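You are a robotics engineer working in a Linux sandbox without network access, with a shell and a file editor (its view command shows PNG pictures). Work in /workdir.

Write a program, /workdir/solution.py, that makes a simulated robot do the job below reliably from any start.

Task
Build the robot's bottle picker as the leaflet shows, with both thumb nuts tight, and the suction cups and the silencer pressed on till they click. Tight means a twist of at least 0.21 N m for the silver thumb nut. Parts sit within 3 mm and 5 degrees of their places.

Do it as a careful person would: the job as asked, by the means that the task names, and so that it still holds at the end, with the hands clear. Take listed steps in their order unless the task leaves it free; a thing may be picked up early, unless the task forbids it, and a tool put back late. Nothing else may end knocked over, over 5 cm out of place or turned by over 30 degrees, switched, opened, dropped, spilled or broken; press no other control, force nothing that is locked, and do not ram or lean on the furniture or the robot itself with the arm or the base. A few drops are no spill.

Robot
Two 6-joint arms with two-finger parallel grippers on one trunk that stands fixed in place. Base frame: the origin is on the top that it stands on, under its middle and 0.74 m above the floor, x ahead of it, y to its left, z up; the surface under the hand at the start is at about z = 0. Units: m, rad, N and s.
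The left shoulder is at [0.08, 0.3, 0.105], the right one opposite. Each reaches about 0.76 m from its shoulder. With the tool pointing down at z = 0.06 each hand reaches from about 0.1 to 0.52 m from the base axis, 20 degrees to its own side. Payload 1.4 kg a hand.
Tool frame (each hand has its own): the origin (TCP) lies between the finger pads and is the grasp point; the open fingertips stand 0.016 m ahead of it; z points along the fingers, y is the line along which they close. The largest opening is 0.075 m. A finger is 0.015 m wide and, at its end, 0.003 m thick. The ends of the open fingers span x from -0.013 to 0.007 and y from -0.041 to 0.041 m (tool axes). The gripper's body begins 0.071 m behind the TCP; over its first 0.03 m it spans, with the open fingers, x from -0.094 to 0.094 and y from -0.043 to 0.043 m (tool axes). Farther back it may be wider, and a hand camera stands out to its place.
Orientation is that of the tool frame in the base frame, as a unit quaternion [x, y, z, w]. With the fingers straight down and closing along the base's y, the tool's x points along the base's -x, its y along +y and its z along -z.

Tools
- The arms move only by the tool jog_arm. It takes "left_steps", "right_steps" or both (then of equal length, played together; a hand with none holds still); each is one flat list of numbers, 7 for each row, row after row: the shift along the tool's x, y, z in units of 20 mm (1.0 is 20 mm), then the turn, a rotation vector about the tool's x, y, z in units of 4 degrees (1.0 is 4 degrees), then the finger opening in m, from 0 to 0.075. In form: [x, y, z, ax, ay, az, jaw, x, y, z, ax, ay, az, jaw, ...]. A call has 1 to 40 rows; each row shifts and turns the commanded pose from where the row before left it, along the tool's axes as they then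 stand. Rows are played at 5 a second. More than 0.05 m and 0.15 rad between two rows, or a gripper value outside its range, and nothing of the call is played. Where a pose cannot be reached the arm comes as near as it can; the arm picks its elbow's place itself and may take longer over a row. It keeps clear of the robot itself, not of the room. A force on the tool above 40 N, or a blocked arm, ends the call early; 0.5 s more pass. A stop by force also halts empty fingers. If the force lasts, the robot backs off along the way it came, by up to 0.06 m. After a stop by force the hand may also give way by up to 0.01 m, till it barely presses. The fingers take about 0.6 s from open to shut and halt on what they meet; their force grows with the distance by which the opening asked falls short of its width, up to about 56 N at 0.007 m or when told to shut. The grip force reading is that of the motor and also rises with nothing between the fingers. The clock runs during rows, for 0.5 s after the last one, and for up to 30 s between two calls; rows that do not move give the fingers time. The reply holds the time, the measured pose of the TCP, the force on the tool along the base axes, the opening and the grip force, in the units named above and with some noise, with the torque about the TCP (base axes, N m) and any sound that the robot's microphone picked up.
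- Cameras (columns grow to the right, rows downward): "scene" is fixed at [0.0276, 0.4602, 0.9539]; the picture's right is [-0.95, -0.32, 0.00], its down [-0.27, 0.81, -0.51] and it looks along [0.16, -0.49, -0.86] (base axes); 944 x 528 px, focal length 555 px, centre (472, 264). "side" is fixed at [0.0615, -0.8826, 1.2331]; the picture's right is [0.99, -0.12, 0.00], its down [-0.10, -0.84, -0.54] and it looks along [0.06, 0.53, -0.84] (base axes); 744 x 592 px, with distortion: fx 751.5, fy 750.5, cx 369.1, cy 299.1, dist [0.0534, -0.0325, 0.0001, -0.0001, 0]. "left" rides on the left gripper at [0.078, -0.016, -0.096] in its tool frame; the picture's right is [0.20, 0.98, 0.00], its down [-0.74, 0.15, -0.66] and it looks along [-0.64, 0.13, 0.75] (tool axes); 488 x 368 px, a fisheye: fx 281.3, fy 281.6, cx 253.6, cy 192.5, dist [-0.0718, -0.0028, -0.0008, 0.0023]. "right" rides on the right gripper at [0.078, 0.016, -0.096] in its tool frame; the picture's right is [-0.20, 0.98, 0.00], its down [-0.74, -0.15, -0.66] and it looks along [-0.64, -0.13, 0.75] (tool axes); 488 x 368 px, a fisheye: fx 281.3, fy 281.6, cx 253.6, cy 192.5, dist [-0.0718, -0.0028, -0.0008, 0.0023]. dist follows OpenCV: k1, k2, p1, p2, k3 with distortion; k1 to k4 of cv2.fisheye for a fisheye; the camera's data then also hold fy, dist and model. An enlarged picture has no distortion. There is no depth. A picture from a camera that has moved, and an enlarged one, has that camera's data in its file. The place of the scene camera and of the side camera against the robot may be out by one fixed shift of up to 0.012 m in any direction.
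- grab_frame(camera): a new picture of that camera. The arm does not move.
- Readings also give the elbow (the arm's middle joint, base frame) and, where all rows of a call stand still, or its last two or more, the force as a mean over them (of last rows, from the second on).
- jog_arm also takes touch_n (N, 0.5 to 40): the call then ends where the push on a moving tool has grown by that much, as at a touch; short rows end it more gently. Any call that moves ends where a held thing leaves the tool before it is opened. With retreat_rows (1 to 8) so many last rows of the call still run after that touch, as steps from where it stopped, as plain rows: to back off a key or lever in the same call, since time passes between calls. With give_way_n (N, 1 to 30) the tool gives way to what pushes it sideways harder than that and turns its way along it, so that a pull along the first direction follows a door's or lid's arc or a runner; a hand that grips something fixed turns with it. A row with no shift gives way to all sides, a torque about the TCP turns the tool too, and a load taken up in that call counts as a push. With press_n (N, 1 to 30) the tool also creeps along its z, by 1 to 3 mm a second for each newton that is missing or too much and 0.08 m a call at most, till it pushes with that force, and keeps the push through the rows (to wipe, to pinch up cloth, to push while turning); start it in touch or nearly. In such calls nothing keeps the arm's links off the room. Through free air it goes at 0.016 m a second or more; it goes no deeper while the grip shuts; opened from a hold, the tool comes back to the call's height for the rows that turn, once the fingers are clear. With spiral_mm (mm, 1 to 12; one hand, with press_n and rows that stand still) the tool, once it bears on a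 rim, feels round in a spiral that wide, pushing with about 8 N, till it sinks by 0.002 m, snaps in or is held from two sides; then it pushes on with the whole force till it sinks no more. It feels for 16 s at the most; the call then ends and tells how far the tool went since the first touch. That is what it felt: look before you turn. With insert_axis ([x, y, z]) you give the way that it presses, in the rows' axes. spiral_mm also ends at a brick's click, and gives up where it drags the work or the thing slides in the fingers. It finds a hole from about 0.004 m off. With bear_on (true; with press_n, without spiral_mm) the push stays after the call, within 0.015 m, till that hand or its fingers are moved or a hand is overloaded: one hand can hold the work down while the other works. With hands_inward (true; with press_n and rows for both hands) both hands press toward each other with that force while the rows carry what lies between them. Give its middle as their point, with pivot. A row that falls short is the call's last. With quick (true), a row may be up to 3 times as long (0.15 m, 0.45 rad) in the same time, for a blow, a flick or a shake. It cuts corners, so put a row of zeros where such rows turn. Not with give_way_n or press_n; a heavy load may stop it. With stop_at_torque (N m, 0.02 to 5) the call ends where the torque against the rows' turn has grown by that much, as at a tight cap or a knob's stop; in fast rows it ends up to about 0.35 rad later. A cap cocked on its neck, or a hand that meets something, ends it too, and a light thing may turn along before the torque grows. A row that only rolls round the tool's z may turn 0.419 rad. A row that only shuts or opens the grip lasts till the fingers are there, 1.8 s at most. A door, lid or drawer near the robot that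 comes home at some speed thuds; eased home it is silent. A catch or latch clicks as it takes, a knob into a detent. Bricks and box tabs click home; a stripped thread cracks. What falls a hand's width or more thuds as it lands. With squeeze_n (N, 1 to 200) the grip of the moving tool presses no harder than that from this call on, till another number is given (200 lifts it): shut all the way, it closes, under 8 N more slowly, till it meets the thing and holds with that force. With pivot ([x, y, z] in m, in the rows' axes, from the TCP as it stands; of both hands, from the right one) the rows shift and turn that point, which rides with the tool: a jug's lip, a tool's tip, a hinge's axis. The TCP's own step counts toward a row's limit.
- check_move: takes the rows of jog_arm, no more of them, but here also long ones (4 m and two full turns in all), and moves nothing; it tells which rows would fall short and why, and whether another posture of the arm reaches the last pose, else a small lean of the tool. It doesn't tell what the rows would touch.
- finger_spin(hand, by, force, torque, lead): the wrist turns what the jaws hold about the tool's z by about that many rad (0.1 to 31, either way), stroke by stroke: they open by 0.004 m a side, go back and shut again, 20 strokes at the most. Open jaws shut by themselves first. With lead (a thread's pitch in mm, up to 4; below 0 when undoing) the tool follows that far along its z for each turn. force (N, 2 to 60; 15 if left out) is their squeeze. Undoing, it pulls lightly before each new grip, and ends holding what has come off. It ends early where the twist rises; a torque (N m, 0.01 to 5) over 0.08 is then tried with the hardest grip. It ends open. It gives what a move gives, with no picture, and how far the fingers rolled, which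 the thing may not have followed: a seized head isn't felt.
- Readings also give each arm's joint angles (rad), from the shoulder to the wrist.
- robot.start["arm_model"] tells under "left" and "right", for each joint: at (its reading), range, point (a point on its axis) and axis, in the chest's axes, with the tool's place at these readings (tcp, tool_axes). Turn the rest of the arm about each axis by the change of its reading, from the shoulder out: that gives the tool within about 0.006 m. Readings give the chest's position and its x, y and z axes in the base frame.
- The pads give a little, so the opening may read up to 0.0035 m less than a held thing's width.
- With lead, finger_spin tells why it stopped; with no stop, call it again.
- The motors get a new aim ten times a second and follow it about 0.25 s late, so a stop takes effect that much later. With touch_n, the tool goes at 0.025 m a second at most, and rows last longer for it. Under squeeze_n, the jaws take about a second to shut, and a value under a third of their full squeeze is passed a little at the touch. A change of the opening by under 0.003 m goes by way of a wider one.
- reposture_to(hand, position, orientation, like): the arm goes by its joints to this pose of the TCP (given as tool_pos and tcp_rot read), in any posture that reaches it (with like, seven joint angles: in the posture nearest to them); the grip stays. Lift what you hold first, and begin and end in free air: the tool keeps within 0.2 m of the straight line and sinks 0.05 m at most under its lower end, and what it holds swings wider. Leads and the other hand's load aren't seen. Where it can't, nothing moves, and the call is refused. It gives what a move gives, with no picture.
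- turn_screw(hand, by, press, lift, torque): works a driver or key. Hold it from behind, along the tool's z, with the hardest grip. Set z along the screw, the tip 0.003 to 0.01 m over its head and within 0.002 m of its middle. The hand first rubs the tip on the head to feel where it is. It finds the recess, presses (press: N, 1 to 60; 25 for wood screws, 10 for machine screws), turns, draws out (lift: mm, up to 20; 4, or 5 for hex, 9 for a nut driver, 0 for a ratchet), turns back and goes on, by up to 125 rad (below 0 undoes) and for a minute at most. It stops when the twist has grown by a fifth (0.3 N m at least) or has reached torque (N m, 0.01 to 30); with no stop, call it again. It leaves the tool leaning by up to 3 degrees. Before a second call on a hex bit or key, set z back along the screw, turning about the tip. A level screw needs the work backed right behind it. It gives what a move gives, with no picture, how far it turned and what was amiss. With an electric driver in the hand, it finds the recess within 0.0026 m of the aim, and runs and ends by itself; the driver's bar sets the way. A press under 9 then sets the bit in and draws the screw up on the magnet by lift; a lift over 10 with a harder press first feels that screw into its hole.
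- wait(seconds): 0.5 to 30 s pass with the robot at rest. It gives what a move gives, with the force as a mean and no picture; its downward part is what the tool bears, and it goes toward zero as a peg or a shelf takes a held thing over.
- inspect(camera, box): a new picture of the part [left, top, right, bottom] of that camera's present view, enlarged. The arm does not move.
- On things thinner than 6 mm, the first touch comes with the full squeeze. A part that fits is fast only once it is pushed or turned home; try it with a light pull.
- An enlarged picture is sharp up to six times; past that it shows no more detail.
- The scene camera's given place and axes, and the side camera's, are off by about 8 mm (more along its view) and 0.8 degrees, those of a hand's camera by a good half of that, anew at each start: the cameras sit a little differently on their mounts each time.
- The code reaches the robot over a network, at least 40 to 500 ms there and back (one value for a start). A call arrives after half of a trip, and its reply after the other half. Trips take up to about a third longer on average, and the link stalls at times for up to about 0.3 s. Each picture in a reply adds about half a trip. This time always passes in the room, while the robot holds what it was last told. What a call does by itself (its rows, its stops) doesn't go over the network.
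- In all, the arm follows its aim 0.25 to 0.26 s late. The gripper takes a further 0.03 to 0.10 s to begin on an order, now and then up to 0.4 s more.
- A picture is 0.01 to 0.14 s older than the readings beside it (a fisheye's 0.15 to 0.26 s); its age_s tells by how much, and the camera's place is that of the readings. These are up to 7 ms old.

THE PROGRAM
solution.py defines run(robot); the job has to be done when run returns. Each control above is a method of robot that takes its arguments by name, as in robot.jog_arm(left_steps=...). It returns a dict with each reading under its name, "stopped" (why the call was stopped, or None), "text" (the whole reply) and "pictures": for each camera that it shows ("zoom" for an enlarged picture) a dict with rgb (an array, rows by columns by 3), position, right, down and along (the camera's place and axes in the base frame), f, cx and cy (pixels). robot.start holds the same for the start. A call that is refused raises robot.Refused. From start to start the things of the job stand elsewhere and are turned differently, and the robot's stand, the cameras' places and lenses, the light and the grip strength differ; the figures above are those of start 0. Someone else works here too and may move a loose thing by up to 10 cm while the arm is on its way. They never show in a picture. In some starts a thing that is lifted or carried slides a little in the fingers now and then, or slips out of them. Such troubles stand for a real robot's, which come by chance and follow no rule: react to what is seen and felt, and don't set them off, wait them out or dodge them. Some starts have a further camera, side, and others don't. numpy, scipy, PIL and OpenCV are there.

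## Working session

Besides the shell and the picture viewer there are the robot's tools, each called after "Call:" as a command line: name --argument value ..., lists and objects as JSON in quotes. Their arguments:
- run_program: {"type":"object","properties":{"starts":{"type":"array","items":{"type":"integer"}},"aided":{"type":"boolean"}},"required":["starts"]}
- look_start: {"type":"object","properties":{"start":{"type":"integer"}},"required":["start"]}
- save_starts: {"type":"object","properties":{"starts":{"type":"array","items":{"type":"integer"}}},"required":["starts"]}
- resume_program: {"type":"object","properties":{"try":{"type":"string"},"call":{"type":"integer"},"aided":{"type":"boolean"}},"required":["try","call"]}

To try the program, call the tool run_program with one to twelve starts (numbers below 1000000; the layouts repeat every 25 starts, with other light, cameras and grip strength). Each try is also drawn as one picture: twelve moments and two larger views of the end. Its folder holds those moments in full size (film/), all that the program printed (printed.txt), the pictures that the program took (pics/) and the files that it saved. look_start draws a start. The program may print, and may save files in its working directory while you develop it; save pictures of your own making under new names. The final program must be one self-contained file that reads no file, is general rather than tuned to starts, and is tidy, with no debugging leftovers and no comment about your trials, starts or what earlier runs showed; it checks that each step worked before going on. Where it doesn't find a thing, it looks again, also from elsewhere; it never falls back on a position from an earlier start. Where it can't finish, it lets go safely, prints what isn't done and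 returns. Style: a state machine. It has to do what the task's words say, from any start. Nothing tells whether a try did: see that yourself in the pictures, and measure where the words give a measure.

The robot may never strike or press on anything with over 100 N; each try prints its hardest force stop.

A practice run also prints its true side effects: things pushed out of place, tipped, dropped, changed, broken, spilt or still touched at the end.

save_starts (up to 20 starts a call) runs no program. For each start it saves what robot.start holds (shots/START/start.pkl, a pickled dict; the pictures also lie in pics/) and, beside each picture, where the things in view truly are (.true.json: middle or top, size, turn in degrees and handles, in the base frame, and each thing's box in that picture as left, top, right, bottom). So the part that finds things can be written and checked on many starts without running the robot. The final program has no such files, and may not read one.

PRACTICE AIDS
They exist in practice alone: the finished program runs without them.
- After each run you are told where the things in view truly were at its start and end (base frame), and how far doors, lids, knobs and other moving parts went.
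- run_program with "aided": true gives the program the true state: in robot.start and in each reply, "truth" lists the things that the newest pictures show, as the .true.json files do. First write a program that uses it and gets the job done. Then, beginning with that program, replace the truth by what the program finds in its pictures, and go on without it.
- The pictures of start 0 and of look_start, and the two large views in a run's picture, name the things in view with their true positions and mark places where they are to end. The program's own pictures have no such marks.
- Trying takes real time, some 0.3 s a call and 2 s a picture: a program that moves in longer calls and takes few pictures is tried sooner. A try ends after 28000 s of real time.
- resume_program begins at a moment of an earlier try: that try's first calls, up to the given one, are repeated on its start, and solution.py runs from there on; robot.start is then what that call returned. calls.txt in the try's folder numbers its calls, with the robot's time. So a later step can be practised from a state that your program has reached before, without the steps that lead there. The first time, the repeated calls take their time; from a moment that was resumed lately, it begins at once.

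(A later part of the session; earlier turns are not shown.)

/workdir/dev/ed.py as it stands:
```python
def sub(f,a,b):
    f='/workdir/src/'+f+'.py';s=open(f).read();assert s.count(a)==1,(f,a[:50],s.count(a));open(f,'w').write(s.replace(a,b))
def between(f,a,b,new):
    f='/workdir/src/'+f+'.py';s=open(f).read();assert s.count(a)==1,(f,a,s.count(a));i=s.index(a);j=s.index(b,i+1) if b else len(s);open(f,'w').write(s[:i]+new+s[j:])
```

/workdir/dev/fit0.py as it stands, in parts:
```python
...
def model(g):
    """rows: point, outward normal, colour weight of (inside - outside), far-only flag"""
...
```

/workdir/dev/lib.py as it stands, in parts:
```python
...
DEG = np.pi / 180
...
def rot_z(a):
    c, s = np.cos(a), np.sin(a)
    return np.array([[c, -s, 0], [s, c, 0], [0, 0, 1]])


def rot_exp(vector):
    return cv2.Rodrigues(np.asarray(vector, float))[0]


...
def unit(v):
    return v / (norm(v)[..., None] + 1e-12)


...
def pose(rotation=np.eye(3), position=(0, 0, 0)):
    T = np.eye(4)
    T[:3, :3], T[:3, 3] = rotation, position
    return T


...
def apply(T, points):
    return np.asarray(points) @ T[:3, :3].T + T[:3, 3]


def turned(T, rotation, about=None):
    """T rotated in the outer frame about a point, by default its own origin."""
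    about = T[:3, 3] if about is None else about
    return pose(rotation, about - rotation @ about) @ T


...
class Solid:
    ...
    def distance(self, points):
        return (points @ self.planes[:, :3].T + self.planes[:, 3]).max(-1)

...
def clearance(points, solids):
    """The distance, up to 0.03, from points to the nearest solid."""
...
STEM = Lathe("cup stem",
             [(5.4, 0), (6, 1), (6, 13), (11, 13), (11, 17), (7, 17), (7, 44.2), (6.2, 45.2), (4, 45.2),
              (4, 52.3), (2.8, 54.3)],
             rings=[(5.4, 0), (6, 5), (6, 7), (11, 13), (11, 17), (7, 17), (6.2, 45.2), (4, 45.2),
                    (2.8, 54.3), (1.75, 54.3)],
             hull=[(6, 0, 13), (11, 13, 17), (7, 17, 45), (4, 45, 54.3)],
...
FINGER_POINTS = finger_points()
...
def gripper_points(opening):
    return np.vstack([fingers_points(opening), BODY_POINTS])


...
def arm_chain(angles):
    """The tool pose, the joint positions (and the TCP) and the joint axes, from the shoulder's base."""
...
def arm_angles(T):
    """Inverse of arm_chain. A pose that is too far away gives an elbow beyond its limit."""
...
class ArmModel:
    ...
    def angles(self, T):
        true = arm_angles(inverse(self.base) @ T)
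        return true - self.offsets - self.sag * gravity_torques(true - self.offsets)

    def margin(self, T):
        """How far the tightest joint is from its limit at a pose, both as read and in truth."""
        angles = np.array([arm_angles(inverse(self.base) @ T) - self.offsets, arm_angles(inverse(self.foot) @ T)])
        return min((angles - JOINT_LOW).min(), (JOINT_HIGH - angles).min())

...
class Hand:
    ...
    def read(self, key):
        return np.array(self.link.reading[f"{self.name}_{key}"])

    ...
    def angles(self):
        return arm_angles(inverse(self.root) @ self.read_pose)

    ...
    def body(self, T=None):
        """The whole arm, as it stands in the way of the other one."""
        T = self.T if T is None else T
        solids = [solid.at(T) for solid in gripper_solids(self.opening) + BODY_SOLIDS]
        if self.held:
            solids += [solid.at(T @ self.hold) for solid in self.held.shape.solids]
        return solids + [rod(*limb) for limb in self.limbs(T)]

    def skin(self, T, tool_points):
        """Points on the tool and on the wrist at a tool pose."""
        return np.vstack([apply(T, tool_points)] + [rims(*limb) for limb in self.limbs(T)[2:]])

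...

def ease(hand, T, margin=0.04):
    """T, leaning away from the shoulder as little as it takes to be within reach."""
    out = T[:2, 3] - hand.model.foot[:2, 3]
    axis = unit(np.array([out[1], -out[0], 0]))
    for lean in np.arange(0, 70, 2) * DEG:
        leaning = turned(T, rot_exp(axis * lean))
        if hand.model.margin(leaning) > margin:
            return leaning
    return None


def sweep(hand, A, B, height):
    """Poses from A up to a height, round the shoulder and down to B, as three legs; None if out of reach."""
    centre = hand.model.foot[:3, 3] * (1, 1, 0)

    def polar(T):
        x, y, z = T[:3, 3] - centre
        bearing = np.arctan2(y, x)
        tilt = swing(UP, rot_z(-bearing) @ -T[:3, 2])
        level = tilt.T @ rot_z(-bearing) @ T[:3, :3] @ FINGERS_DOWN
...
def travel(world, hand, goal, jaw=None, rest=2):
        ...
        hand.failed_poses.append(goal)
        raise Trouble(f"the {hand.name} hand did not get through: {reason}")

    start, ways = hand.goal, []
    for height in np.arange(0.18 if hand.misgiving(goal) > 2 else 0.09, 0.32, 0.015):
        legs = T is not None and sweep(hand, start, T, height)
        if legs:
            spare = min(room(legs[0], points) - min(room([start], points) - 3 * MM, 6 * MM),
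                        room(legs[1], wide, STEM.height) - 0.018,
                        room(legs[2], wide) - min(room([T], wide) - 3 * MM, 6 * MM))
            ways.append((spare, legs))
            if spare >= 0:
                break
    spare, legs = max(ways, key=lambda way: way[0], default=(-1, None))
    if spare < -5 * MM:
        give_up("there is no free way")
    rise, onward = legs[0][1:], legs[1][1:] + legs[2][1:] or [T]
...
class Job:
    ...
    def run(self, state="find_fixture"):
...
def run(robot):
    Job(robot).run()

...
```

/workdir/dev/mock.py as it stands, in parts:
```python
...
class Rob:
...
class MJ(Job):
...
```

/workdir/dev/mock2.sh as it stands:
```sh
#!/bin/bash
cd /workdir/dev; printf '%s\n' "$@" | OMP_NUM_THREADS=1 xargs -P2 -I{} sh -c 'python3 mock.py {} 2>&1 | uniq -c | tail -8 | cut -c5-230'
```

```bash
cd /workdir/dev && cat > /tmp/t1.py <<'EOF'
import sys;sys.path.insert(0,'/workdir/dev')
from mock import *
st=int(sys.argv[1])
s,B,L,P=(layout if st<100 else random_layout)(st);r=Rob(s);j=MJ(r);j.B,j.L,j.P=B,L,P
_tr=lib.travel
def tr(world,hand,goal,jaw=None,rest=2):
    try:_tr(world,hand,goal,jaw,rest)
    except Trouble as e:
        T=ease(hand,goal,.03);start=hand.goal
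        print('start',start[:3,3]*1e3,hand.model.angles(start),'goal',T[:3,3]*1e3,hand.model.angles(T))
        solids, points = world.solids() + hand.other.body(), gripper_points(hand.opening)
        if hand.held: points = np.vstack([points, apply(hand.hold, hand.held.shape.points)])
        def room(P,floor=0):
            sk=hand.skin(P,points);k=np.argmin([so.distance(sk).min() for so in solids]);return round(min(clearance(sk,solids),sk[:,2].min()-floor)*1e3),int(k),int(solids[k].distance(sk).argmin())
        print(len(solids),len(world.fixed),len(points),len(FINGER_POINTS))
        for h in (0.09,.12,.15,.18,.24,.3):
            legs=sweep(hand,start,T,h)
            print(h,legs and [[room(P,STEM.height*(i==1)) for P in l] for i,l in enumerate(legs)])
        sys.exit()
lib.travel=tr
j.run()
EOF
python3 /tmp/t1.py 3 & python3 /tmp/t1.py 2003 > /tmp/o2; wait; cat /tmp/o2
```

```text
start [-68.12 364.43  23.1 ] [-0.58 -0.08  0.73 -0.48 -0.4  -2.  ] goal [-3.77 75.   93.63] [-1.38  0.62 -0.2  -0.6   0.67 -1.81]
74 20 694 146
0.09 [[(-1, 4, 649), (6, 4, 646), (27, 3, 658), (30, 3, 646)], [(11, 3, 646), (9, 3, 646), (7, 3, 646), (5, 3, 646), (3, 3, 646), (2, 0, 650), (2, 0, 646), (1, 13, 659), (-1, 32, 663), (2, 32, 147), (4, 0, 646)], [(13, 0, 646)]]
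0.12 [[(-1, 4, 649), (8, 4, 646), (30, 3, 658), (30, 3, 646), (30, 3, 646)], [(30, 3, 646), (30, 3, 646), (30, 3, 646), (30, 3, 646), (30, 0, 650), (30, 0, 646), (19, 13, 651), (17, 13, 646), (4, 33, 651), (7, 32, 647), (30, 32, 153)], [(30, 32, 153), (13, 0, 646)]]
0.15 None
0.18 None
0.24 None
0.3 None
start [-243.68  708.05  150.01] [ 1.45  0.12  0.01 -0.15  0.   -0.  ] goal [-110.19  263.55  219.52] [-1.01 -0.66  0.51 -0.55 -0.02 -1.6 ]
78 20 646 146
0.09 [[(30, 18, 463)], [(30, 18, 463), (30, 18, 493), (30, 18, 493), (30, 14, 150), (30, 18, 477), (30, 18, 477), (30, 18, 477), (30, 18, 477), (30, 18, 477), (30, 18, 477), (30, 18, 477), (30, 18, 477), (30, 18, 477), (30, 18, 477), (30, 18, 477), (30, 70, 324), (30, 70, 324), (30, 70, 310), (30, 70, 310), (30, 70, 292), (30, 70, 292), (30, 70, 296), (30, 70, 299), (30, 70, 299), (30, 70, 303), (30, 70, 306), (19, 70, 309), (19, 70, 309), (19, 70, 309), (21, 70, 309), (24, 70, 107), (27, 70, 107), (30, 70, 109)], [(30, 70, 109)]]
0.12 [[(30, 18, 463)], [(30, 18, 463), (30, 18, 493), (30, 18, 493), (30, 14, 150), (30, 18, 477), (30, 18, 477), (30, 18, 477), (30, 18, 477), (30, 18, 477), (30, 18, 477), (30, 18, 477), (30, 18, 477), (30, 18, 477), (30, 18, 477), (30, 18, 477), (30, 70, 324), (30, 70, 324), (30, 70, 310), (30, 70, 310), (30, 70, 292), (30, 70, 292), (30, 70, 296), (30, 70, 299), (30, 70, 299), (30, 70, 303), (30, 70, 306), (19, 70, 309), (19, 70, 309), (19, 70, 309), (21, 70, 309), (24, 70, 107), (27, 70, 107), (30, 70, 109)], [(30, 70, 109)]]
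0.15 [[(30, 18, 463)], [(30, 18, 463), (30, 18, 493), (30, 18, 493), (30, 14, 150), (30, 18, 477), (30, 18, 477), (30, 18, 477), (30, 18, 477), (30, 18, 477), (30, 18, 477), (30, 18, 477), (30, 18, 477), (30, 18, 477), (30, 18, 477), (30, 18, 477), (30, 70, 324), (30, 70, 324), (30, 70, 310), (30, 70, 310), (30, 70, 292), (30, 70, 292), (30, 70, 296), (30, 70, 299), (30, 70, 299), (30, 70, 303), (30, 70, 306), (19, 70, 309), (19, 70, 309), (19, 70, 309), (21, 70, 309), (24, 70, 107), (27, 70, 107), (30, 70, 109)], [(30, 70, 109)]]
0.18 [[(30, 18, 463), (30, 14, 151), (30, 14, 4)], [(30, 14, 4), (30, 14, 5), (30, 18, 477), (30, 18, 477), (30, 18, 477), (30, 18, 477), (30, 18, 477), (30, 18, 477), (30, 18, 477), (30, 18, 477), (30, 18, 477), (30, 18, 477), (30, 18, 477), (30, 18, 477), (30, 70, 324), (30, 70, 324), (30, 70, 324), (30, 70, 310), (30, 70, 292), (30, 70, 293), (30, 70, 293), (30, 70, 296), (30, 70, 296), (30, 70, 300), (30, 70, 303), (30, 70, 306), (23, 70, 107), (21, 70, 107), (20, 70, 107), (20, 70, 107), (22, 70, 107), (26, 70, 107), (30, 70, 109)], [(30, 70, 109)]]
0.24 [[(30, 18, 463), (30, 14, 150), (30, 18, 477), (30, 18, 477), (30, 18, 87)], [(30, 18, 87), (30, 18, 477), (30, 18, 477), (30, 18, 233), (30, 18, 217), (30, 18, 233), (30, 18, 233), (30, 18, 233), (30, 18, 233), (30, 18, 217), (30, 18, 217), (30, 18, 217), (30, 70, 239), (30, 70, 241), (30, 70, 241), (30, 70, 326), (30, 70, 326), (30, 70, 326), (30, 70, 312), (30, 70, 294), (30, 70, 294), (30, 70, 294), (30, 70, 294), (30, 70, 294), (30, 70, 294), (30, 70, 72), (30, 70, 73), (28, 70, 73), (25, 70, 73), (23, 70, 73), (21, 70, 73), (21, 70, 73), (25, 70, 73)], [(25, 70, 73), (30, 70, 109)]]
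0.3 [[(30, 18, 463), (30, 14, 4), (30, 18, 477), (30, 18, 477), (30, 18, 71), (30, 18, 45), (30, 18, 17)], [(30, 18, 17), (30, 18, 24), (30, 18, 171), (30, 18, 171), (30, 18, 163), (30, 18, 163), (30, 18, 163), (30, 18, 163), (30, 18, 163), (30, 18, 163), (30, 18, 163), (30, 18, 163), (30, 70, 159), (30, 70, 159), (30, 70, 159), (30, 70, 167), (30, 70, 175), (30, 70, 294), (30, 70, 294), (30, 70, 193), (30, 70, 183), (30, 70, 183), (30, 70, 173), (30, 70, 173), (30, 70, 165), (30, 70, 164), (30, 70, 164), (30, 70, 18), (30, 70, 6), (20, 70, 1), (15, 70, 1), (12, 70, 1), (10, 70, 5)], [(10, 70, 5), (14, 70, 19), (21, 70, 47), (25, 70, 73), (30, 70, 109)]]
```

```bash
cd /workdir && cat > /tmp/e1.py <<'EOF'
exec(open('/workdir/dev/ed.py').read())
between('e_world','def ease(hand','def sweep','''def ease(hand, T, margin=0.04):
    """T, leaning away from the shoulder and rolled back as little as it takes to be within reach."""
    out = T[:2, 3] - hand.model.foot[:2, 3]
    lean = rot_exp(unit(np.array([out[1], -out[0], 0])) * 2 * DEG)
    for _ in range(35):
        if hand.model.margin(T) > margin:
            return T
        roll = hand.model.angles(T)[5]
        T = turned(T, lean) @ pose(rot_z(np.sign(roll) * (abs(roll) > 1.85) * 2 * DEG))
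    return None


''')
sub('e_world','room(legs[1], wide, STEM.height) - 0.018,','(room(legs[1], wide, STEM.height) - 0.018) / 2.5,')
EOF
python3 /tmp/e1.py && python3 dev/build.py dev && cd dev && python3 -c "
from lib import *
T=arm_chain([0,.3,0,-.5,.2,1.9])[0];print(arm_angles(T@pose(rot_z(.1))))" && cd .. && time dev/mock2.sh 3 2003 2005 2006 2007 2008 2009 2010 0 1 4 5 6 7 8 11
```

```text
[ 0.    0.32 -0.02 -0.49  0.2   1.8 ]
  1 3 calls 161 t 429 cpu 24 {'hand_over': 1} ['tem39', 'cer35', 'cup15', 'cup15']
  1 2003 calls 221 t 620 cpu 29 {'hand_over': 4, 'set_down': 3} ['tem33', 'tem31', 'cup15']
  1 2005 calls 189 t 507 cpu 25 {'hand_over': 4} ['cup25', 'cup25']
  1 2006 calls 178 t 479 cpu 25 {'hand_over': 2, 'set_down': 1} ['cup15', 'cup25']
  1 2007 calls 178 t 471 cpu 25 {'set_down': 1, 'hand_over': 2} ['tem31', 'cup37', 'cup25']
  1 2008 calls 198 t 524 cpu 27 {'set_down': 2, 'hand_over': 3} ['cer35', 'cup37', 'cup15']
  1 2010 calls 196 t 528 cpu 25 {'hand_over': 3, 'set_down': 2} ['tem25', 'tem35', 'cup37', 'cup35']
  1 2009 calls 214 t 591 cpu 34 {'set_down': 4, 'hand_over': 3} ['tem15', 'cup15', 'cup37', 'cup15']
  1 0 calls 154 t 415 cpu 20 {} ['tem15', 'cer15']
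  1 1 calls 152 t 422 cpu 21 {} ['tem15']
  1 4 calls 149 t 388 cpu 19 {} ['tem15', 'cer15']
  1 5 calls 152 t 418 cpu 20 {} ['tem15', 'tem35', 'cup15', 'cup15', 'cup15']
  1 6 calls 163 t 434 cpu 22 {'set_down': 1} ['tem15', 'cup15']
  1 7 calls 151 t 392 cpu 19 {} ['tem25', 'cup15', 'cup25']
  1 11 calls 151 t 407 cpu 19 {} ['tem15', 'cer15', 'cup15']
  1 8 calls 150 t 392 cpu 20 {} ['tem25', 'cup25', 'cup35']
real	3m14.200s
user	6m25.169s
sys	0m0.872s
```

Call:
run_program --starts '[1,2,3,5,6,7,8,9,10,11]' --aided true

```text
start 1: the program ran to its end; ended at 1129 s after 491 calls; force stops 0; side effects: none; picture: runs/014_start1/film.png
truly, at the start (base frame, m): cup stem middle [0.443, 0.08, 0.027], turned 155.0 degrees; cup stem middle [0.105, 0.092, 0.027], turned -144.0 degrees; cup stem middle [0.127, 0.167, 0.027], turned 67.0 degrees; cup stem middle [0.227, 0.255, 0.027], turned 61.0 degrees; cup stem middle [0.234, 0.332, 0.027], turned -103.0 degrees; cup stem middle [0.116, 0.005, 0.027], turned -144.0 degrees; keeper plate middle [0.23, -0.15, 0.016], turned -90.0 degrees; suction cup middle [0.115, -0.611, 0.014], turned -103.0 degrees; suction cup middle [0.201, -0.392, 0.014], turned 110.0 degrees; suction cup middle [0.431, -0.591, 0.014], turned -113.0 degrees; suction cup middle [0.434, -0.22, 0.014], turned 91.0 degrees; suction cup middle [0.315, -0.626, 0.014], turned 157.0 degrees; suction cup middle [0.41, -0.447, 0.014], turned -140.0 degrees; silver thumb nut middle [0.398, -0.02, 0.008], turned 92.0 degrees; silver thumb nut middle [0.438, -0.344, 0.008], turned 111.0 degrees; exhaust silencer middle [0.179, -0.187, 0.026], turned 21.0 degrees
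truly, at the end (base frame, m): cup stem middle [0.335, -0.125, 0.059], turned 125.0 degrees; cup stem middle [0.335, -0.225, 0.059], turned 96.0 degrees; cup stem middle [0.335, -0.175, 0.059], turned 113.0 degrees; cup stem middle [0.335, -0.075, 0.059], turned -29.0 degrees; cup stem middle [0.335, -0.025, 0.059], turned -104.0 degrees; cup stem middle [0.335, -0.276, 0.059], turned 170.0 degrees; keeper plate middle [0.335, -0.151, 0.053], turned -90.0 degrees; suction cup middle [0.335, -0.276, 0.091], turned -88.0 degrees; suction cup middle [0.335, -0.075, 0.091], turned -159.0 degrees; suction cup middle [0.335, -0.125, 0.091], turned -39.0 degrees; suction cup middle [0.335, -0.025, 0.091], turned -89.0 degrees; suction cup middle [0.335, -0.225, 0.091], turned 8.0 degrees; suction cup middle [0.335, -0.175, 0.091], turned 124.0 degrees; silver thumb nut middle [0.335, 0.025, 0.065], turned -61.0 degrees; silver thumb nut middle [0.335, -0.325, 0.065], turned 75.0 degrees; exhaust silencer middle [0.395, -0.15, 0.06], turned 50.0 degrees
align: the suction cup slipped out of the right hand
The bottle picker is built.

start 2: the program ran to its end; ended at 1135 s after 560 calls; force stops 0; side effects: none; picture: runs/014_start2/film.png
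truly, at the start (base frame, m): cup stem middle [0.29, -0.055, 0.027], turned -30.0 degrees; cup stem middle [0.453, 0.228, 0.027], turned 97.0 degrees; cup stem middle [0.432, 0.168, 0.009], turned -81.0 degrees; cup stem middle [0.388, 0.269, 0.027], turned -103.0 degrees; cup stem middle [0.092, -0.157, 0.027], turned -59.0 degrees; cup stem middle [0.423, 0.001, 0.027], turned -90.0 degrees; keeper plate middle [0.23, -0.15, 0.016], turned -90.0 degrees; suction cup middle [0.329, -0.561, 0.014], turned -131.0 degrees; suction cup middle [0.158, -0.164, 0.014], turned 87.0 degrees; suction cup middle [0.384, -0.271, 0.014], turned -153.0 degrees; suction cup middle [0.411, -0.408, 0.014], turned 93.0 degrees; suction cup middle [0.134, -0.407, 0.014], turned -15.0 degrees; suction cup middle [0.128, -0.579, 0.014], turned 162.0 degrees; silver thumb nut middle [0.175, -0.099, 0.008], turned 125.0 degrees; silver thumb nut middle [0.178, -0.294, 0.008], turned -96.0 degrees; exhaust silencer middle [0.18, -0.019, 0.026], turned 116.0 degrees
truly, at the end (base frame, m): cup stem middle [0.335, -0.175, 0.059], turned -165.0 degrees; cup stem middle [0.335, -0.075, 0.059], turned -53.0 degrees; cup stem middle [0.335, -0.125, 0.059], turned 154.0 degrees; cup stem middle [0.335, -0.025, 0.059], turned -102.0 degrees; cup stem middle [0.335, -0.276, 0.059], turned 167.0 degrees; cup stem middle [0.335, -0.226, 0.059], turned 0.0 degrees; keeper plate middle [0.336, -0.15, 0.053], turned 90.0 degrees; suction cup middle [0.335, -0.226, 0.091], turned 80.0 degrees; suction cup middle [0.335, -0.075, 0.091], turned -168.0 degrees; suction cup middle [0.335, -0.025, 0.091], turned -4.0 degrees; suction cup middle [0.335, -0.175, 0.091], turned 167.0 degrees; suction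 cup middle [0.335, -0.125, 0.091], turned 63.0 degrees; suction cup middle [0.335, -0.276, 0.091], turned -48.0 degrees; silver thumb nut middle [0.335, -0.325, 0.065], turned -59.0 degrees; silver thumb nut middle [0.335, 0.025, 0.065], turned -57.0 degrees; exhaust silencer middle [0.395, -0.15, 0.06], turned 115.0 degrees
fetch: the cup stem is not where it was
fetch: the cup stem is not where it was
align: the keeper plate slipped out of the right hand
fetch: the suction cup is not where it was
The bottle picker is built.

start 3: the program ran to its end; ended at 1775 s after 695 calls; force stops 0; side effects: none; picture: runs/014_start3/film.png
truly, at the start (base frame, m): cup stem middle [0.212, 0.161, 0.016], turned -58.0 degrees; cup stem middle [0.166, 0.075, 0.009], turned 73.0 degrees; cup stem middle [0.364, -0.093, 0.027], turned 3.0 degrees; cup stem middle [0.475, 0.127, 0.027], turned 49.0 degrees; cup stem middle [0.392, -0.195, 0.027], turned -148.0 degrees; cup stem middle [-0.004, -0.129, 0.027], turned 67.0 degrees; keeper plate middle [0.18, -0.2, 0.016], turned -90.0 degrees; suction cup middle [0.393, -0.699, 0.014], turned 180.0 degrees; suction cup middle [0.005, -0.43, 0.014], turned -104.0 degrees; suction cup middle [0.341, -0.359, 0.014], turned 62.0 degrees; suction cup middle [0.384, -0.431, 0.014], turned 19.0 degrees; suction cup middle [0.093, -0.55, 0.014], turned 140.0 degrees; suction cup middle [0.394, -0.511, 0.014], turned -62.0 degrees; silver thumb nut middle [0.008, 0.1, 0.008], turned 112.0 degrees; silver thumb nut middle [0.203, -0.439, 0.008], turned -60.0 degrees; exhaust silencer middle [0.404, 0.142, 0.026], turned 95.0 degrees
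truly, at the end (base frame, m): cup stem middle [0.285, -0.125, 0.059], turned -107.0 degrees; cup stem middle [0.285, -0.175, 0.059], turned 86.0 degrees; cup stem middle [0.285, -0.325, 0.059], turned -28.0 degrees; cup stem middle [0.285, -0.074, 0.059], turned 169.0 degrees; cup stem middle [0.285, -0.275, 0.059], turned -147.0 degrees; cup stem middle [0.285, -0.225, 0.059], turned 82.0 degrees; keeper plate middle [0.286, -0.2, 0.053], turned -90.0 degrees; suction cup middle [0.285, -0.074, 0.091], turned -76.0 degrees; suction cup middle [0.285, -0.175, 0.091], turned 136.0 degrees; suction cup middle [0.285, -0.125, 0.091], turned -124.0 degrees; suction cup middle [0.285, -0.225, 0.091], turned -176.0 degrees; suction cup middle [0.285, -0.325, 0.091], turned 140.0 degrees; suction cup middle [0.285, -0.275, 0.091], turned 58.0 degrees; silver thumb nut middle [0.285, -0.025, 0.065], turned -58.0 degrees; silver thumb nut middle [0.285, -0.375, 0.065], turned -78.0 degrees; exhaust silencer middle [0.345, -0.2, 0.06], turned 51.0 degrees
fetch: the cup stem is not where it was
fetch: the cup stem is not where it was
fetch: the cup stem is not where it was
fetch: the suction cup is not where it was
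The bottle picker is built.

start 5: the program ran to its end; ended at 1030 s after 465 calls; force stops 0; side effects: none; picture: runs/014_start5/film.png
truly, at the start (base frame, m): cup stem middle [0.482, -0.023, 0.027], turned -30.0 degrees; cup stem middle [0.159, 0.062, 0.027], turned -90.0 degrees; cup stem middle [0.181, -0.368, 0.027], turned 95.0 degrees; cup stem middle [0.192, 0.19, 0.027], turned 136.0 degrees; cup stem middle [0.225, -0.026, 0.027], turned -63.0 degrees; cup stem middle [0.175, -0.152, 0.027], turned 13.0 degrees; keeper plate middle [0.23, -0.25, 0.016], turned -90.0 degrees; suction cup middle [0.11, -0.498, 0.014], turned 82.0 degrees; suction cup middle [0.463, -0.672, 0.014], turned 144.0 degrees; suction cup middle [0.334, -0.558, 0.014], turned 84.0 degrees; suction cup middle [0.327, -0.467, 0.014], turned 127.0 degrees; suction cup middle [0.159, -0.684, 0.014], turned 23.0 degrees; suction cup middle [0.395, -0.442, 0.014], turned 180.0 degrees; silver thumb nut middle [0.496, 0.066, 0.008], turned -90.0 degrees; silver thumb nut middle [0.101, -0.602, 0.008], turned 101.0 degrees; exhaust silencer middle [0.1, -0.16, 0.026], turned -145.0 degrees
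truly, at the end (base frame, m): cup stem middle [0.335, -0.325, 0.059], turned -59.0 degrees; cup stem middle [0.335, -0.175, 0.059], turned 135.0 degrees; cup stem middle [0.335, -0.225, 0.059], turned -159.0 degrees; cup stem middle [0.335, -0.125, 0.059], turned -133.0 degrees; cup stem middle [0.335, -0.275, 0.059], turned -153.0 degrees; cup stem middle [0.335, -0.376, 0.059], turned -2.0 degrees; keeper plate middle [0.334, -0.251, 0.053], turned -90.0 degrees; suction cup middle [0.335, -0.325, 0.091], turned -128.0 degrees; suction cup middle [0.335, -0.125, 0.091], turned 69.0 degrees; suction cup middle [0.335, -0.275, 0.091], turned -156.0 degrees; suction cup middle [0.335, -0.225, 0.091], turned -38.0 degrees; suction cup middle [0.335, -0.376, 0.091], turned 23.0 degrees; suction cup middle [0.335, -0.175, 0.091], turned -120.0 degrees; silver thumb nut middle [0.335, -0.075, 0.065], turned -71.0 degrees; silver thumb nut middle [0.335, -0.425, 0.065], turned -72.0 degrees; exhaust silencer middle [0.395, -0.25, 0.06], turned 96.0 degrees
seat: the cup stem at y = -75 mm does not go down
fetch: the thumb nut is not where it was
fetch: the suction cup is not where it was
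The bottle picker is built.

start 6: the program ran to its end; ended at 1381 s after 575 calls; force stops 0; side effects: none; picture: runs/014_start6/film.png
truly, at the start (base frame, m): cup stem middle [0.089, 0.448, 0.027], turned 8.0 degrees; cup stem middle [0.4, 0.455, 0.027], turned -169.0 degrees; cup stem middle [0.452, -0.01, 0.027], turned -76.0 degrees; cup stem middle [0.294, 0.223, 0.027], turned 53.0 degrees; cup stem middle [0.394, 0.151, 0.027], turned 112.0 degrees; cup stem middle [0.425, 0.367, 0.027], turned 33.0 degrees; keeper plate middle [0.23, 0.05, 0.016], turned -90.0 degrees; suction cup middle [0.385, -0.122, 0.014], turned -55.0 degrees; suction cup middle [0.368, -0.459, 0.014], turned -6.0 degrees; suction cup middle [0.104, -0.139, 0.014], turned 21.0 degrees; suction cup middle [0.388, -0.317, 0.014], turned -126.0 degrees; suction cup middle [0.249, -0.299, 0.014], turned 43.0 degrees; suction cup middle [0.293, -0.23, 0.014], turned -5.0 degrees; silver thumb nut middle [0.169, 0.252, 0.008], turned -132.0 degrees; silver thumb nut middle [0.46, -0.4, 0.008], turned -58.0 degrees; exhaust silencer middle [0.168, 0.075, 0.026], turned 135.0 degrees
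truly, at the end (base frame, m): cup stem middle [0.335, 0.025, 0.059], turned 114.0 degrees; cup stem middle [0.335, 0.126, 0.059], turned 146.0 degrees; cup stem middle [0.335, -0.076, 0.059], turned 28.0 degrees; cup stem middle [0.335, 0.175, 0.059], turned 23.0 degrees; cup stem middle [0.335, -0.025, 0.059], turned -8.0 degrees; cup stem middle [0.335, 0.075, 0.059], turned -116.0 degrees; keeper plate middle [0.335, 0.05, 0.053], turned -90.0 degrees; suction cup middle [0.335, 0.175, 0.091], turned -115.0 degrees; suction cup middle [0.335, -0.076, 0.091], turned 130.0 degrees; suction cup middle [0.335, 0.075, 0.091], turned -9.0 degrees; suction cup middle [0.335, -0.025, 0.091], turned -6.0 degrees; suction cup middle [0.335, 0.025, 0.091], turned -77.0 degrees; suction cup middle [0.335, 0.126, 0.091], turned -121.0 degrees; silver thumb nut middle [0.335, 0.225, 0.065], turned -152.0 degrees; silver thumb nut middle [0.335, -0.125, 0.065], turned -106.0 degrees; exhaust silencer middle [0.395, 0.05, 0.06], turned 76.0 degrees
seat: the cup stem at y = 125 mm does not go down
align: the cup stem slipped out of the left hand
fetch: the cup stem is not where it was
hand_over: the cup stem slipped out of the left hand
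fetch: the left hand did not get through: out of reach
fetch: the left hand did not get through: out of reach
fetch: the fingers met something on their way down to the suction cup
fetch: the fingers met something on their way down to the suction cup
align: the suction cup slipped out of the right hand
The bottle picker is built.

start 7: the program ran to its end; ended at 1117 s after 484 calls; force stops 0; side effects: none; picture: runs/014_start7/film.png
truly, at the start (base frame, m): cup stem middle [0.502, 0.45, 0.027], turned 53.0 degrees; cup stem middle [0.178, 0.337, 0.027], turned 175.0 degrees; cup stem middle [0.44, 0.586, 0.027], turned 32.0 degrees; cup stem middle [0.297, 0.283, 0.027], turned -34.0 degrees; cup stem middle [0.284, 0.587, 0.027], turned 80.0 degrees; cup stem middle [0.396, 0.441, 0.027], turned 80.0 degrees; keeper plate middle [0.23, 0.15, 0.016], turned -90.0 degrees; suction cup middle [0.499, -0.306, 0.014], turned 48.0 degrees; suction cup middle [0.444, 0.07, 0.014], turned 67.0 degrees; suction cup middle [0.14, 0.077, 0.014], turned -45.0 degrees; suction cup middle [0.135, -0.179, 0.014], turned -133.0 degrees; suction cup middle [0.335, -0.191, 0.014], turned 32.0 degrees; suction cup middle [0.337, -0.3, 0.014], turned -1.0 degrees; silver thumb nut middle [0.453, 0.172, 0.008], turned 79.0 degrees; silver thumb nut middle [0.408, -0.154, 0.008], turned -2.0 degrees; exhaust silencer middle [0.458, 0.217, 0.026], turned -101.0 degrees
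truly, at the end (base frame, m): cup stem middle [0.335, 0.125, 0.059], turned 113.0 degrees; cup stem middle [0.335, 0.075, 0.059], turned 39.0 degrees; cup stem middle [0.335, 0.226, 0.059], turned -134.0 degrees; cup stem middle [0.335, 0.025, 0.059], turned -79.0 degrees; cup stem middle [0.335, 0.276, 0.059], turned -40.0 degrees; cup stem middle [0.335, 0.175, 0.059], turned 50.0 degrees; keeper plate middle [0.335, 0.151, 0.053], turned -90.0 degrees; suction cup middle [0.335, 0.075, 0.091], turned 123.0 degrees; suction cup middle [0.335, 0.226, 0.091], turned -60.0 degrees; suction cup middle [0.335, 0.276, 0.091], turned -45.0 degrees; suction cup middle [0.335, 0.175, 0.091], turned 123.0 degrees; suction cup middle [0.335, 0.125, 0.091], turned 92.0 degrees; suction cup middle [0.335, 0.025, 0.091], turned -60.0 degrees; silver thumb nut middle [0.335, 0.325, 0.065], turned 59.0 degrees; silver thumb nut middle [0.335, -0.025, 0.065], turned -157.0 degrees; exhaust silencer middle [0.395, 0.15, 0.06], turned 139.0 degrees
fetch: the suction cup is not where it was
fetch: the fingers met something on their way down to the suction cup
fetch: the fingers met something on their way down to the suction cup
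The bottle picker is built.

start 8: the program ran to its end; ended at 1508 s after 722 calls; force stops 0; side effects: none; picture: runs/014_start8/film.png
truly, at the start (base frame, m): cup stem middle [0.047, 0.549, 0.027], turned -95.0 degrees; cup stem middle [0.24, 0.692, 0.027], turned -28.0 degrees; cup stem middle [0.541, 0.495, 0.027], turned 178.0 degrees; cup stem middle [0.389, 0.385, 0.027], turned -86.0 degrees; cup stem middle [0.061, 0.459, 0.027], turned 142.0 degrees; cup stem middle [0.379, 0.428, 0.027], turned -153.0 degrees; keeper plate middle [0.23, 0.25, 0.016], turned -90.0 degrees; suction cup middle [0.459, 0.284, 0.014], turned -176.0 degrees; suction cup middle [0.348, -0.206, 0.014], turned -103.0 degrees; suction cup middle [0.454, -0.013, 0.014], turned 127.0 degrees; suction cup middle [0.274, -0.144, 0.014], turned -41.0 degrees; suction cup middle [0.08, 0.155, 0.014], turned -22.0 degrees; suction cup middle [0.43, 0.134, 0.014], turned -72.0 degrees; silver thumb nut middle [0.146, 0.597, 0.008], turned -10.0 degrees; silver thumb nut middle [0.335, 0.011, 0.008], turned -179.0 degrees; exhaust silencer middle [0.153, 0.204, 0.026], turned -17.0 degrees
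truly, at the end (base frame, m): cup stem middle [0.335, 0.375, 0.059], turned -171.0 degrees; cup stem middle [0.335, 0.325, 0.059], turned 1.0 degrees; cup stem middle [0.335, 0.175, 0.059], turned 133.0 degrees; cup stem middle [0.335, 0.275, 0.059], turned -117.0 degrees; cup stem middle [0.335, 0.125, 0.059], turned 68.0 degrees; cup stem middle [0.335, 0.225, 0.059], turned 178.0 degrees; keeper plate middle [0.335, 0.25, 0.053], turned -90.0 degrees; suction cup middle [0.335, 0.325, 0.091], turned 49.0 degrees; suction cup middle [0.335, 0.175, 0.091], turned 86.0 degrees; suction cup middle [0.335, 0.225, 0.091], turned -23.0 degrees; suction cup middle [0.335, 0.275, 0.091], turned 59.0 degrees; suction cup middle [0.335, 0.125, 0.091], turned -67.0 degrees; suction cup middle [0.335, 0.375, 0.091], turned -41.0 degrees; silver thumb nut middle [0.335, 0.425, 0.065], turned -165.0 degrees; silver thumb nut middle [0.335, 0.075, 0.065], turned -121.0 degrees; exhaust silencer middle [0.395, 0.25, 0.06], turned -48.0 degrees
seat: the cup stem at y = 25 mm does not go down
seat: the cup stem at y = -25 mm does not go down
seat: the cup stem at y = -75 mm does not go down
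check: the thumb nut at y = -175 mm is not home
align: the suction cup slipped out of the right hand
seat: the suction cup at y = -75 mm does not go down
set_down: something is in the way on the table
set_down: something is in the way on the table
set_down: something is in the way on the table
set_down: something is in the way on the table
set_down: something is in the way on the table
set_down: something is in the way on the table
set_down: something is in the way on the table
set_down: something is in the way on the table
set_down: something is in the way on the table
set_down: something is in the way on the table
set_down: something is in the way on the table
set_down: something is in the way on the table
set_down: something is in the way on the table
set_down: the suction cup slipped out of the left hand
fetch: the suction cup is not where it was
The bottle picker is built.

start 9: the program ran to its end; ended at 1111 s after 471 calls; force stops 0; side effects: none; picture: runs/014_start9/film.png
truly, at the start (base frame, m): cup stem middle [0.465, 0.354, 0.027], turned 22.0 degrees; cup stem middle [0.152, 0.096, 0.027], turned 13.0 degrees; cup stem middle [0.414, 0.036, 0.027], turned 172.0 degrees; cup stem middle [0.096, 0.152, 0.027], turned -154.0 degrees; cup stem middle [0.214, 0.337, 0.009], turned 84.0 degrees; cup stem middle [0.184, 0.015, 0.027], turned 86.0 degrees; keeper plate middle [0.23, -0.05, 0.016], turned -90.0 degrees; suction cup middle [0.358, -0.354, 0.014], turned -166.0 degrees; suction cup middle [0.323, -0.275, 0.014], turned 7.0 degrees; suction cup middle [0.177, -0.379, 0.014], turned 94.0 degrees; suction cup middle [0.381, -0.173, 0.014], turned 81.0 degrees; suction cup middle [0.346, -0.458, 0.014], turned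 -57.0 degrees; suction cup middle [0.422, -0.303, 0.014], turned 2.0 degrees; silver thumb nut middle [0.482, 0.288, 0.008], turned 87.0 degrees; silver thumb nut middle [0.158, -0.321, 0.008], turned 14.0 degrees; exhaust silencer middle [0.437, 0.157, 0.026], turned 0.0 degrees
truly, at the end (base frame, m): cup stem middle [0.335, 0.075, 0.059], turned 35.0 degrees; cup stem middle [0.335, 0.025, 0.059], turned -33.0 degrees; cup stem middle [0.335, -0.025, 0.059], turned 177.0 degrees; cup stem middle [0.335, -0.126, 0.059], turned 47.0 degrees; cup stem middle [0.335, -0.176, 0.059], turned -65.0 degrees; keeper plate middle [0.335, -0.05, 0.053], turned -90.0 degrees; suction cup middle [0.358, -0.354, 0.014], turned -166.0 degrees; suction cup middle [0.323, -0.275, 0.014], turned 7.0 degrees; suction cup middle [0.177, -0.379, 0.014], turned 94.0 degrees; suction cup middle [0.381, -0.173, 0.014], turned 81.0 degrees; suction cup middle [0.346, -0.458, 0.014], turned -57.0 degrees; suction cup middle [0.422, -0.303, 0.014], turned 2.0 degrees; silver thumb nut middle [0.335, 0.125, 0.065], turned -37.0 degrees; silver thumb nut middle [0.158, -0.321, 0.008], turned 14.0 degrees; exhaust silencer middle [0.437, 0.157, 0.026], turned 0.0 degrees
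fetch: the right hand did not get through: out of reach
fetch: the right hand did not get through: out of reach
fetch: the right hand did not get through: out of reach
fetch: the fingers met something on their way down to the thumb nut
fetch: the right hand did not get through: there is no free way
fetch: the right hand did not get through: there is no free way
fetch: the right hand did not get through: there is no free way
fetch: the right hand did not get through: there is no free way
choose: no hand can take the thumb nut as it lies
choose: no hand can take the thumb nut as it lies
choose: no hand can take the thumb nut as it lies
choose: no hand can take the thumb nut as it lies
choose: no hand can take the thumb nut as it lies
choose: no hand can take the thumb nut as it lies
choose: no hand can take the thumb nut as it lies
choose: no hand can take the thumb nut as it lies
choose: no hand can take the thumb nut as it lies
choose: no hand can take the thumb nut as it lies
choose: no hand can take the thumb nut as it lies
choose: no hand can take the thumb nut as it lies
choose: no hand can take the thumb nut as it lies
choose: no hand can take the thumb nut as it lies
choose: no hand can take the thumb nut as it lies
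choose: no hand can take the thumb nut as it lies
choose: no hand can take the thumb nut as it lies
choose: no hand can take the thumb nut as it lies
choose: no hand can take the thumb nut as it lies
choose: no hand can take the thumb nut as it lies
choose: no hand can take the thumb nut as it lies
choose: no hand can take the thumb nut as it lies
Not done: thumb nut at y = -175 mm; silencer at y = 0 mm; suction cup at y = -125 mm; suction cup at y = -75 mm; suction cup at y = -25 mm; suction cup at y = 25 mm; suction cup at y = 75 mm; suction cup at y = 125 mm

start 10: the program ran to its end; ended at 1096 s after 485 calls; force stops 0; side effects: none; picture: runs/014_start10/film.png
truly, at the start (base frame, m): cup stem middle [0.451, -0.118, 0.027], turned -162.0 degrees; cup stem middle [0.294, 0.302, 0.009], turned 38.0 degrees; cup stem middle [0.443, 0.252, 0.027], turned -168.0 degrees; cup stem middle [0.092, 0.091, 0.027], turned 134.0 degrees; cup stem middle [0.253, 0.286, 0.027], turned -88.0 degrees; cup stem middle [0.438, 0.054, 0.027], turned 70.0 degrees; keeper plate middle [0.23, -0.15, 0.016], turned -90.0 degrees; suction cup middle [0.561, -0.577, 0.014], turned 140.0 degrees; suction cup middle [0.425, -0.455, 0.014], turned 178.0 degrees; suction cup middle [0.126, -0.489, 0.014], turned 54.0 degrees; suction cup middle [0.357, -0.424, 0.014], turned 84.0 degrees; suction cup middle [0.241, -0.41, 0.014], turned -22.0 degrees; suction cup middle [0.32, -0.571, 0.014], turned -92.0 degrees; silver thumb nut middle [0.508, 0.2, 0.008], turned -98.0 degrees; silver thumb nut middle [0.127, -0.152, 0.008], turned -134.0 degrees; exhaust silencer middle [0.411, 0.189, 0.026], turned 74.0 degrees
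truly, at the end (base frame, m): cup stem middle [0.335, -0.225, 0.059], turned 123.0 degrees; cup stem middle [0.335, -0.125, 0.059], turned 117.0 degrees; cup stem middle [0.335, -0.074, 0.059], turned 43.0 degrees; cup stem middle [0.335, -0.275, 0.059], turned 14.0 degrees; cup stem middle [0.335, -0.024, 0.059], turned 122.0 degrees; cup stem middle [0.335, -0.175, 0.059], turned -96.0 degrees; keeper plate middle [0.335, -0.15, 0.053], turned -90.0 degrees; suction cup middle [0.335, -0.024, 0.091], turned -131.0 degrees; suction cup middle [0.335, -0.125, 0.091], turned -93.0 degrees; suction cup middle [0.335, -0.225, 0.091], turned -157.0 degrees; suction cup middle [0.335, -0.074, 0.091], turned -156.0 degrees; suction cup middle [0.335, -0.175, 0.091], turned 82.0 degrees; suction cup middle [0.335, -0.275, 0.091], turned 29.0 degrees; silver thumb nut middle [0.335, 0.025, 0.065], turned 62.0 degrees; silver thumb nut middle [0.335, -0.325, 0.065], turned 115.0 degrees; exhaust silencer middle [0.395, -0.15, 0.06], turned -15.0 degrees
fetch: the thumb nut is not where it was
seat: the silencer at y = 0 mm does not go down
The bottle picker is built.

start 11: the program ran to its end; ended at 1119 s after 471 calls; force stops 0; side effects: none; picture: runs/014_start11/film.png
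truly, at the start (base frame, m): cup stem middle [0.489, 0.387, 0.027], turned 129.0 degrees; cup stem middle [0.315, 0.357, 0.03], turned -131.0 degrees; cup stem middle [0.236, 0.198, 0.027], turned 138.0 degrees; cup stem middle [0.397, 0.092, 0.027], turned 15.0 degrees; cup stem middle [0.187, 0.204, 0.027], turned 173.0 degrees; cup stem middle [0.428, -0.096, 0.027], turned -24.0 degrees; keeper plate middle [0.23, -0.05, 0.016], turned -90.0 degrees; suction cup middle [0.275, -0.443, 0.014], turned 12.0 degrees; suction cup middle [0.466, -0.277, 0.014], turned -20.0 degrees; suction cup middle [0.367, -0.272, 0.014], turned -38.0 degrees; suction cup middle [0.415, -0.349, 0.014], turned 97.0 degrees; suction cup middle [0.129, -0.397, 0.014], turned 132.0 degrees; suction cup middle [0.29, -0.514, 0.014], turned 5.0 degrees; silver thumb nut middle [0.414, 0.249, 0.008], turned 114.0 degrees; silver thumb nut middle [0.278, -0.381, 0.008], turned 174.0 degrees; exhaust silencer middle [0.414, 0.401, 0.026], turned 57.0 degrees
truly, at the end (base frame, m): cup stem middle [0.335, 0.076, 0.059], turned 173.0 degrees; cup stem middle [0.335, -0.125, 0.059], turned 139.0 degrees; cup stem middle [0.335, 0.025, 0.059], turned 18.0 degrees; cup stem middle [0.335, -0.075, 0.059], turned -149.0 degrees; cup stem middle [0.335, -0.025, 0.059], turned 114.0 degrees; cup stem middle [0.335, -0.176, 0.059], turned 65.0 degrees; keeper plate middle [0.335, -0.05, 0.053], turned -90.0 degrees; suction cup middle [0.335, -0.125, 0.091], turned 116.0 degrees; suction cup middle [0.335, -0.025, 0.091], turned 175.0 degrees; suction cup middle [0.335, 0.025, 0.091], turned -68.0 degrees; suction cup middle [0.335, -0.075, 0.091], turned -129.0 degrees; suction cup middle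 [0.335, 0.076, 0.091], turned 25.0 degrees; suction cup middle [0.335, -0.176, 0.091], turned 124.0 degrees; silver thumb nut middle [0.335, 0.125, 0.065], turned -41.0 degrees; silver thumb nut middle [0.335, -0.225, 0.065], turned -12.0 degrees; exhaust silencer middle [0.395, -0.05, 0.06], turned -122.0 degrees
fetch: the right hand did not get through: stopped in row 29 (right hand): the arm was blocked (arm near the robot's body); the commanded pose is now the measured one
The bottle picker is built.
```

```bash
cd /workdir && cp -r src /tmp/src_014 && cat dev/off.py dev/acc.py dev/show.py dev/cmd.py dev/tr.py; python3 dev/acc.py 014 2>&1 | tail -40
```

```text
"""offline helpers"""
import sys,json,glob,os,pickle,time
sys.path.insert(0,'/workdir/dev')
from lib import *
from PIL import Image
def load(run,name='log.pkl'):
    f=open(f'/workdir/runs/{run}/{name}','rb');L=[]
    while True:
        try:L.append(pickle.load(f))
        except (EOFError,pickle.UnpicklingError):return L
def picture(f):
    d=json.load(open(f[:-4]+'.json'));d['rgb']=np.array(Image.open(f).convert('RGB'));return d
def view(f):
    v=View(picture(f));v.file=f;return v
def files(run):
    return sorted([f for f in glob.glob(f'/workdir/runs/{run}/pics/*.png') if not os.path.basename(f).startswith('000')],key=lambda f:int(os.path.basename(f).split('_')[0]))
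def views(run):
    L=load(run);fs=files(run);out=[];k=0
    for n,name,kw,d,tag,t in L:
        if 'left_tool_pos' in d: last=d
        if name in('grab_frame','inspect') and k<len(fs):
            v=view(fs[k]);k+=1;v.n=n;v.cam=kw['camera'];v.zoom=name=='inspect';v.read=last;v.truth=d.get('truth');out.append(v)
    return out
def start_of(run):
    s=load(run)[0][3]
    for c in s['pictures']: s['pictures'][c]['rgb']=picture(f'/workdir/runs/{run}/pics/000_{c}.png')['rgb']
    return s
class Fake:
    def __init__(s,start): s.start=start
def cell_truth(truth):
    kp=np.array([t for t in truth if 'keeper' in t['name']][0]['centre']);return shift(kp[0]+.105,kp[1],0)
def draw(v,items,k=2,C=None):
    """items: list of (edges in cell frame, colour)"""
    im=cv2.resize(np.ascontiguousarray(v.rgb),None,fx=k,fy=k,interpolation=cv2.INTER_CUBIC)
    for e,col in items:
        for u in v.pixels(e[:,:3]):
            if np.isfinite(u).all() and abs(u).max()<5000: cv2.circle(im,tuple(int(x) for x in ((u+.5)*k-.5)*16),12,col,-1,cv2.LINE_AA,4)
    return im
def sheet(ims,out,cols,labels=None,scale=1):
    if scale!=1: ims=[cv2.resize(i,None,fx=scale,fy=scale,interpolation=cv2.INTER_AREA) for i in ims]
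    h=max(i.shape[0] for i in ims);w=max(i.shape[1] for i in ims);M=np.zeros((h*((len(ims)+cols-1)//cols),w*cols,3),np.uint8)
    for k,i in enumerate(ims):
        i=np.ascontiguousarray(i).copy()
        if labels: cv2.putText(i,str(labels[k]),(3,14),0,.45,(0,0,0),3,cv2.LINE_AA);cv2.putText(i,str(labels[k]),(3,14),0,.45,(255,255,0),1,cv2.LINE_AA)
        M[k//cols*h:k//cols*h+i.shape[0],k%cols*w:k%cols*w+i.shape[1]]=i
    Image.fromarray(M).save(out)
def job_at(run,call,state=None):
    import lib
    if not hasattr(lib,'restore'):
        keepers={k:getattr(lib,k) for k in('dbg','keep','snapshot')};exec(open('/workdir/dev/devlog.py').read(),lib.__dict__);lib.__dict__.update(keepers)
    j=Job(Fake(start_of(run)));n,st=lib.restore(j,run,call,state);j.L=load(run);j.link.reading=[d for k,_,_,d,*_ in j.L if k<=n and 'left_tool_pos' in d][-1];return j
"""vision accuracy against truth: acc.py run..."""
from off import *
import collections
NM={'cup stem':'cup stem','suction cup':'suction cup','silver thumb nut':'thumb nut','exhaust silencer':'silencer','keeper plate':'keeper plate'};S={s.name:s for s in(STEM,CUP,NUT,SILENCER,KEEPER)}
R=collections.defaultdict(list)
for run in [os.path.basename(r) for a in sys.argv[1:] for r in sorted(glob.glob('/workdir/runs/'+a+'*'))]:
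    L=load(run);B=inverse(cell_truth(L[0][3]['truth']));st={n:s for n,s,_ in load(run,'snap.pkl')};odd=[]
    for n,tag,kw in load(run,'keep.pkl'):
        if tag=='part' and kw['shape']:
            sh=S[kw['shape']];m=apply(kw['P'],UP*sh.height/2);tr=[t for t in L[n][3].get('truth',[]) if NM[t['name']]==sh.name];state=st[max(k for k in st if k<n)]
            e=min(((m-apply(B,t['centre']))*1e3 for t in tr),key=norm,default=np.ones(3)*99);kind=kw['kind'] if state!='search' else 'search'
            if norm(e)<20: R[kind,sh.name].append((kw['score'],*e))
            else: R['false',sh.name].append((kw['score'],0,0,0))
            if kind!='offer' and ((norm(e)<20)!=(kw['score']>sh.least_match) or (kind in('hold','check') and norm(e)>3)): odd.append(f"{n}:{kind[:4]},{sh.name[-3:]},{kw['score']:.2f},{norm(e):.0f}")
    print(run,*odd)
for k in sorted(R):
    a=np.array(R[k]);print(*k,len(a),'score',np.percentile(a[:,0],[0,20,50,100]),'bias',a[:,1:].mean(0).round(1),'sd',a[:,1:].std(0).round(1),'max',abs(a[:,1:]).max(0).round(1))
"""show.py run cols scale calls...: pictures of those calls with the fits drawn in"""
from off import *
def show(run,calls,k=1):
    K=load(run,'keep.pkl') if os.path.exists(f'/workdir/runs/{run}/keep.pkl') else [];L=load(run);fs=files(run)
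    idx=[n for n,name,*_ in L if name in('grab_frame','inspect')];S={s.name:s for s in(STEM,CUP,NUT,SILENCER,KEEPER)};ims=[]
    for c in calls:
        c=max(n for n in idx if n<=c);v=view(fs[idx.index(c)]);items=[]
        for n,tag,kw in K:
            if n==c and tag=="part" and kw["shape"]:
                v.T=kw['T'];items.append((place_edges(kw['P'],seen_edges(S[kw['shape']],kw['P'],v.eye,[])),(0,255,0)))
            if n==c and tag=='view' and 'edges' in kw:
                v.T=kw['T'];items.append((kw['edges'],(255,0,255)))
        ims.append(draw(v,items,k))
    return ims
if __name__=='__main__':
    ims=[];lab=[]
    for a in sys.argv[3:]:
        if '_' in a: run=a
        else: ims+=show(run,[int(a)]);lab.append(run+' '+a)
    sheet(ims,'/workdir/pics/m1.png',int(sys.argv[1]),lab,float(sys.argv[2]))
"""true commanded pose by integrating the rows"""
from off import *
def commanded(run):
    L=load(run);out=[];rp=lambda d,h:pose(Rotation.from_quat(d[h+'_tcp_rot']).as_matrix(),d[h+'_tool_pos'])
    A={h:rp(L[0][3],h) for h in('left','right')};root={'left':shift(.06,.3,.105),'right':shift(.06,-.3,.105)}
    for n,name,kw,d,*_ in L:
        if name!='jog_arm':continue
        for h in A:
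            if h+'_steps' in kw:
                P=[A[h]]
                for x in np.reshape(kw[h+'_steps'],(-1,7)):P.append(P[-1]@twist(np.r_[x[3:6]*4*DEG,x[:3]*.02]))
                A[h]=P[-1];R=rp(d,h)
                if 'measured one' in d['text']:A[h]=R
                elif d['stopped'] or 'out of reach' in d['text']:A[h]=min((blend(a,b,t) for a,b in zip(P,P[1:]) for t in np.linspace(0,1,13)),key=lambda T:norm(untwist(inverse(R)@T)*(.1,.1,.1,1,1,1)))
                out.append((n,h,arm_angles(inverse(root[h])@A[h]),arm_angles(inverse(root[h])@R),A[h],R,d,kw))
    return out
"""changes of the truth along an aided run"""
from off import *
L=load(sys.argv[1]);pat=sys.argv[2] if len(sys.argv)>2 else '';a=int(sys.argv[3]) if len(sys.argv)>3 else 0;b=int(sys.argv[4]) if len(sys.argv)>4 else 9999
B=inverse(cell_truth(L[0][3]['truth']));old=None
for n,name,kw,d,_,t in L:
    cur={(t['name'],tuple(t['centre']),t['tilt']) for t in d.get('truth',[]) if pat in t['name']}
    if old is not None and a<=n<=b:
        for c in cur-old: print(n,name,c[0],apply(B,c[1])*1e3,c[2])
    old=cur|(old or set()) if False else cur
014_start1 177:iden,nut,0.50,2
014_start10
014_start11 167:iden,nut,0.59,1 173:hold,nut,0.57,1
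014_start2 161:iden,tem,0.36,1 188:iden,tem,0.47,2 250:iden,nut,0.52,2
Traceback (most recent call last):
  File "/workdir/dev/acc.py", line 10, in <module>
    sh=S[kw['shape']];m=apply(kw['P'],UP*sh.height/2);tr=[t for t in L[n][3].get('truth',[]) if NM[t['name']]==sh.name];state=st[max(k for k in st if k<n)]
                                                                                                ~~^^^^^^^^^^^
KeyError: 'leaflet'
```

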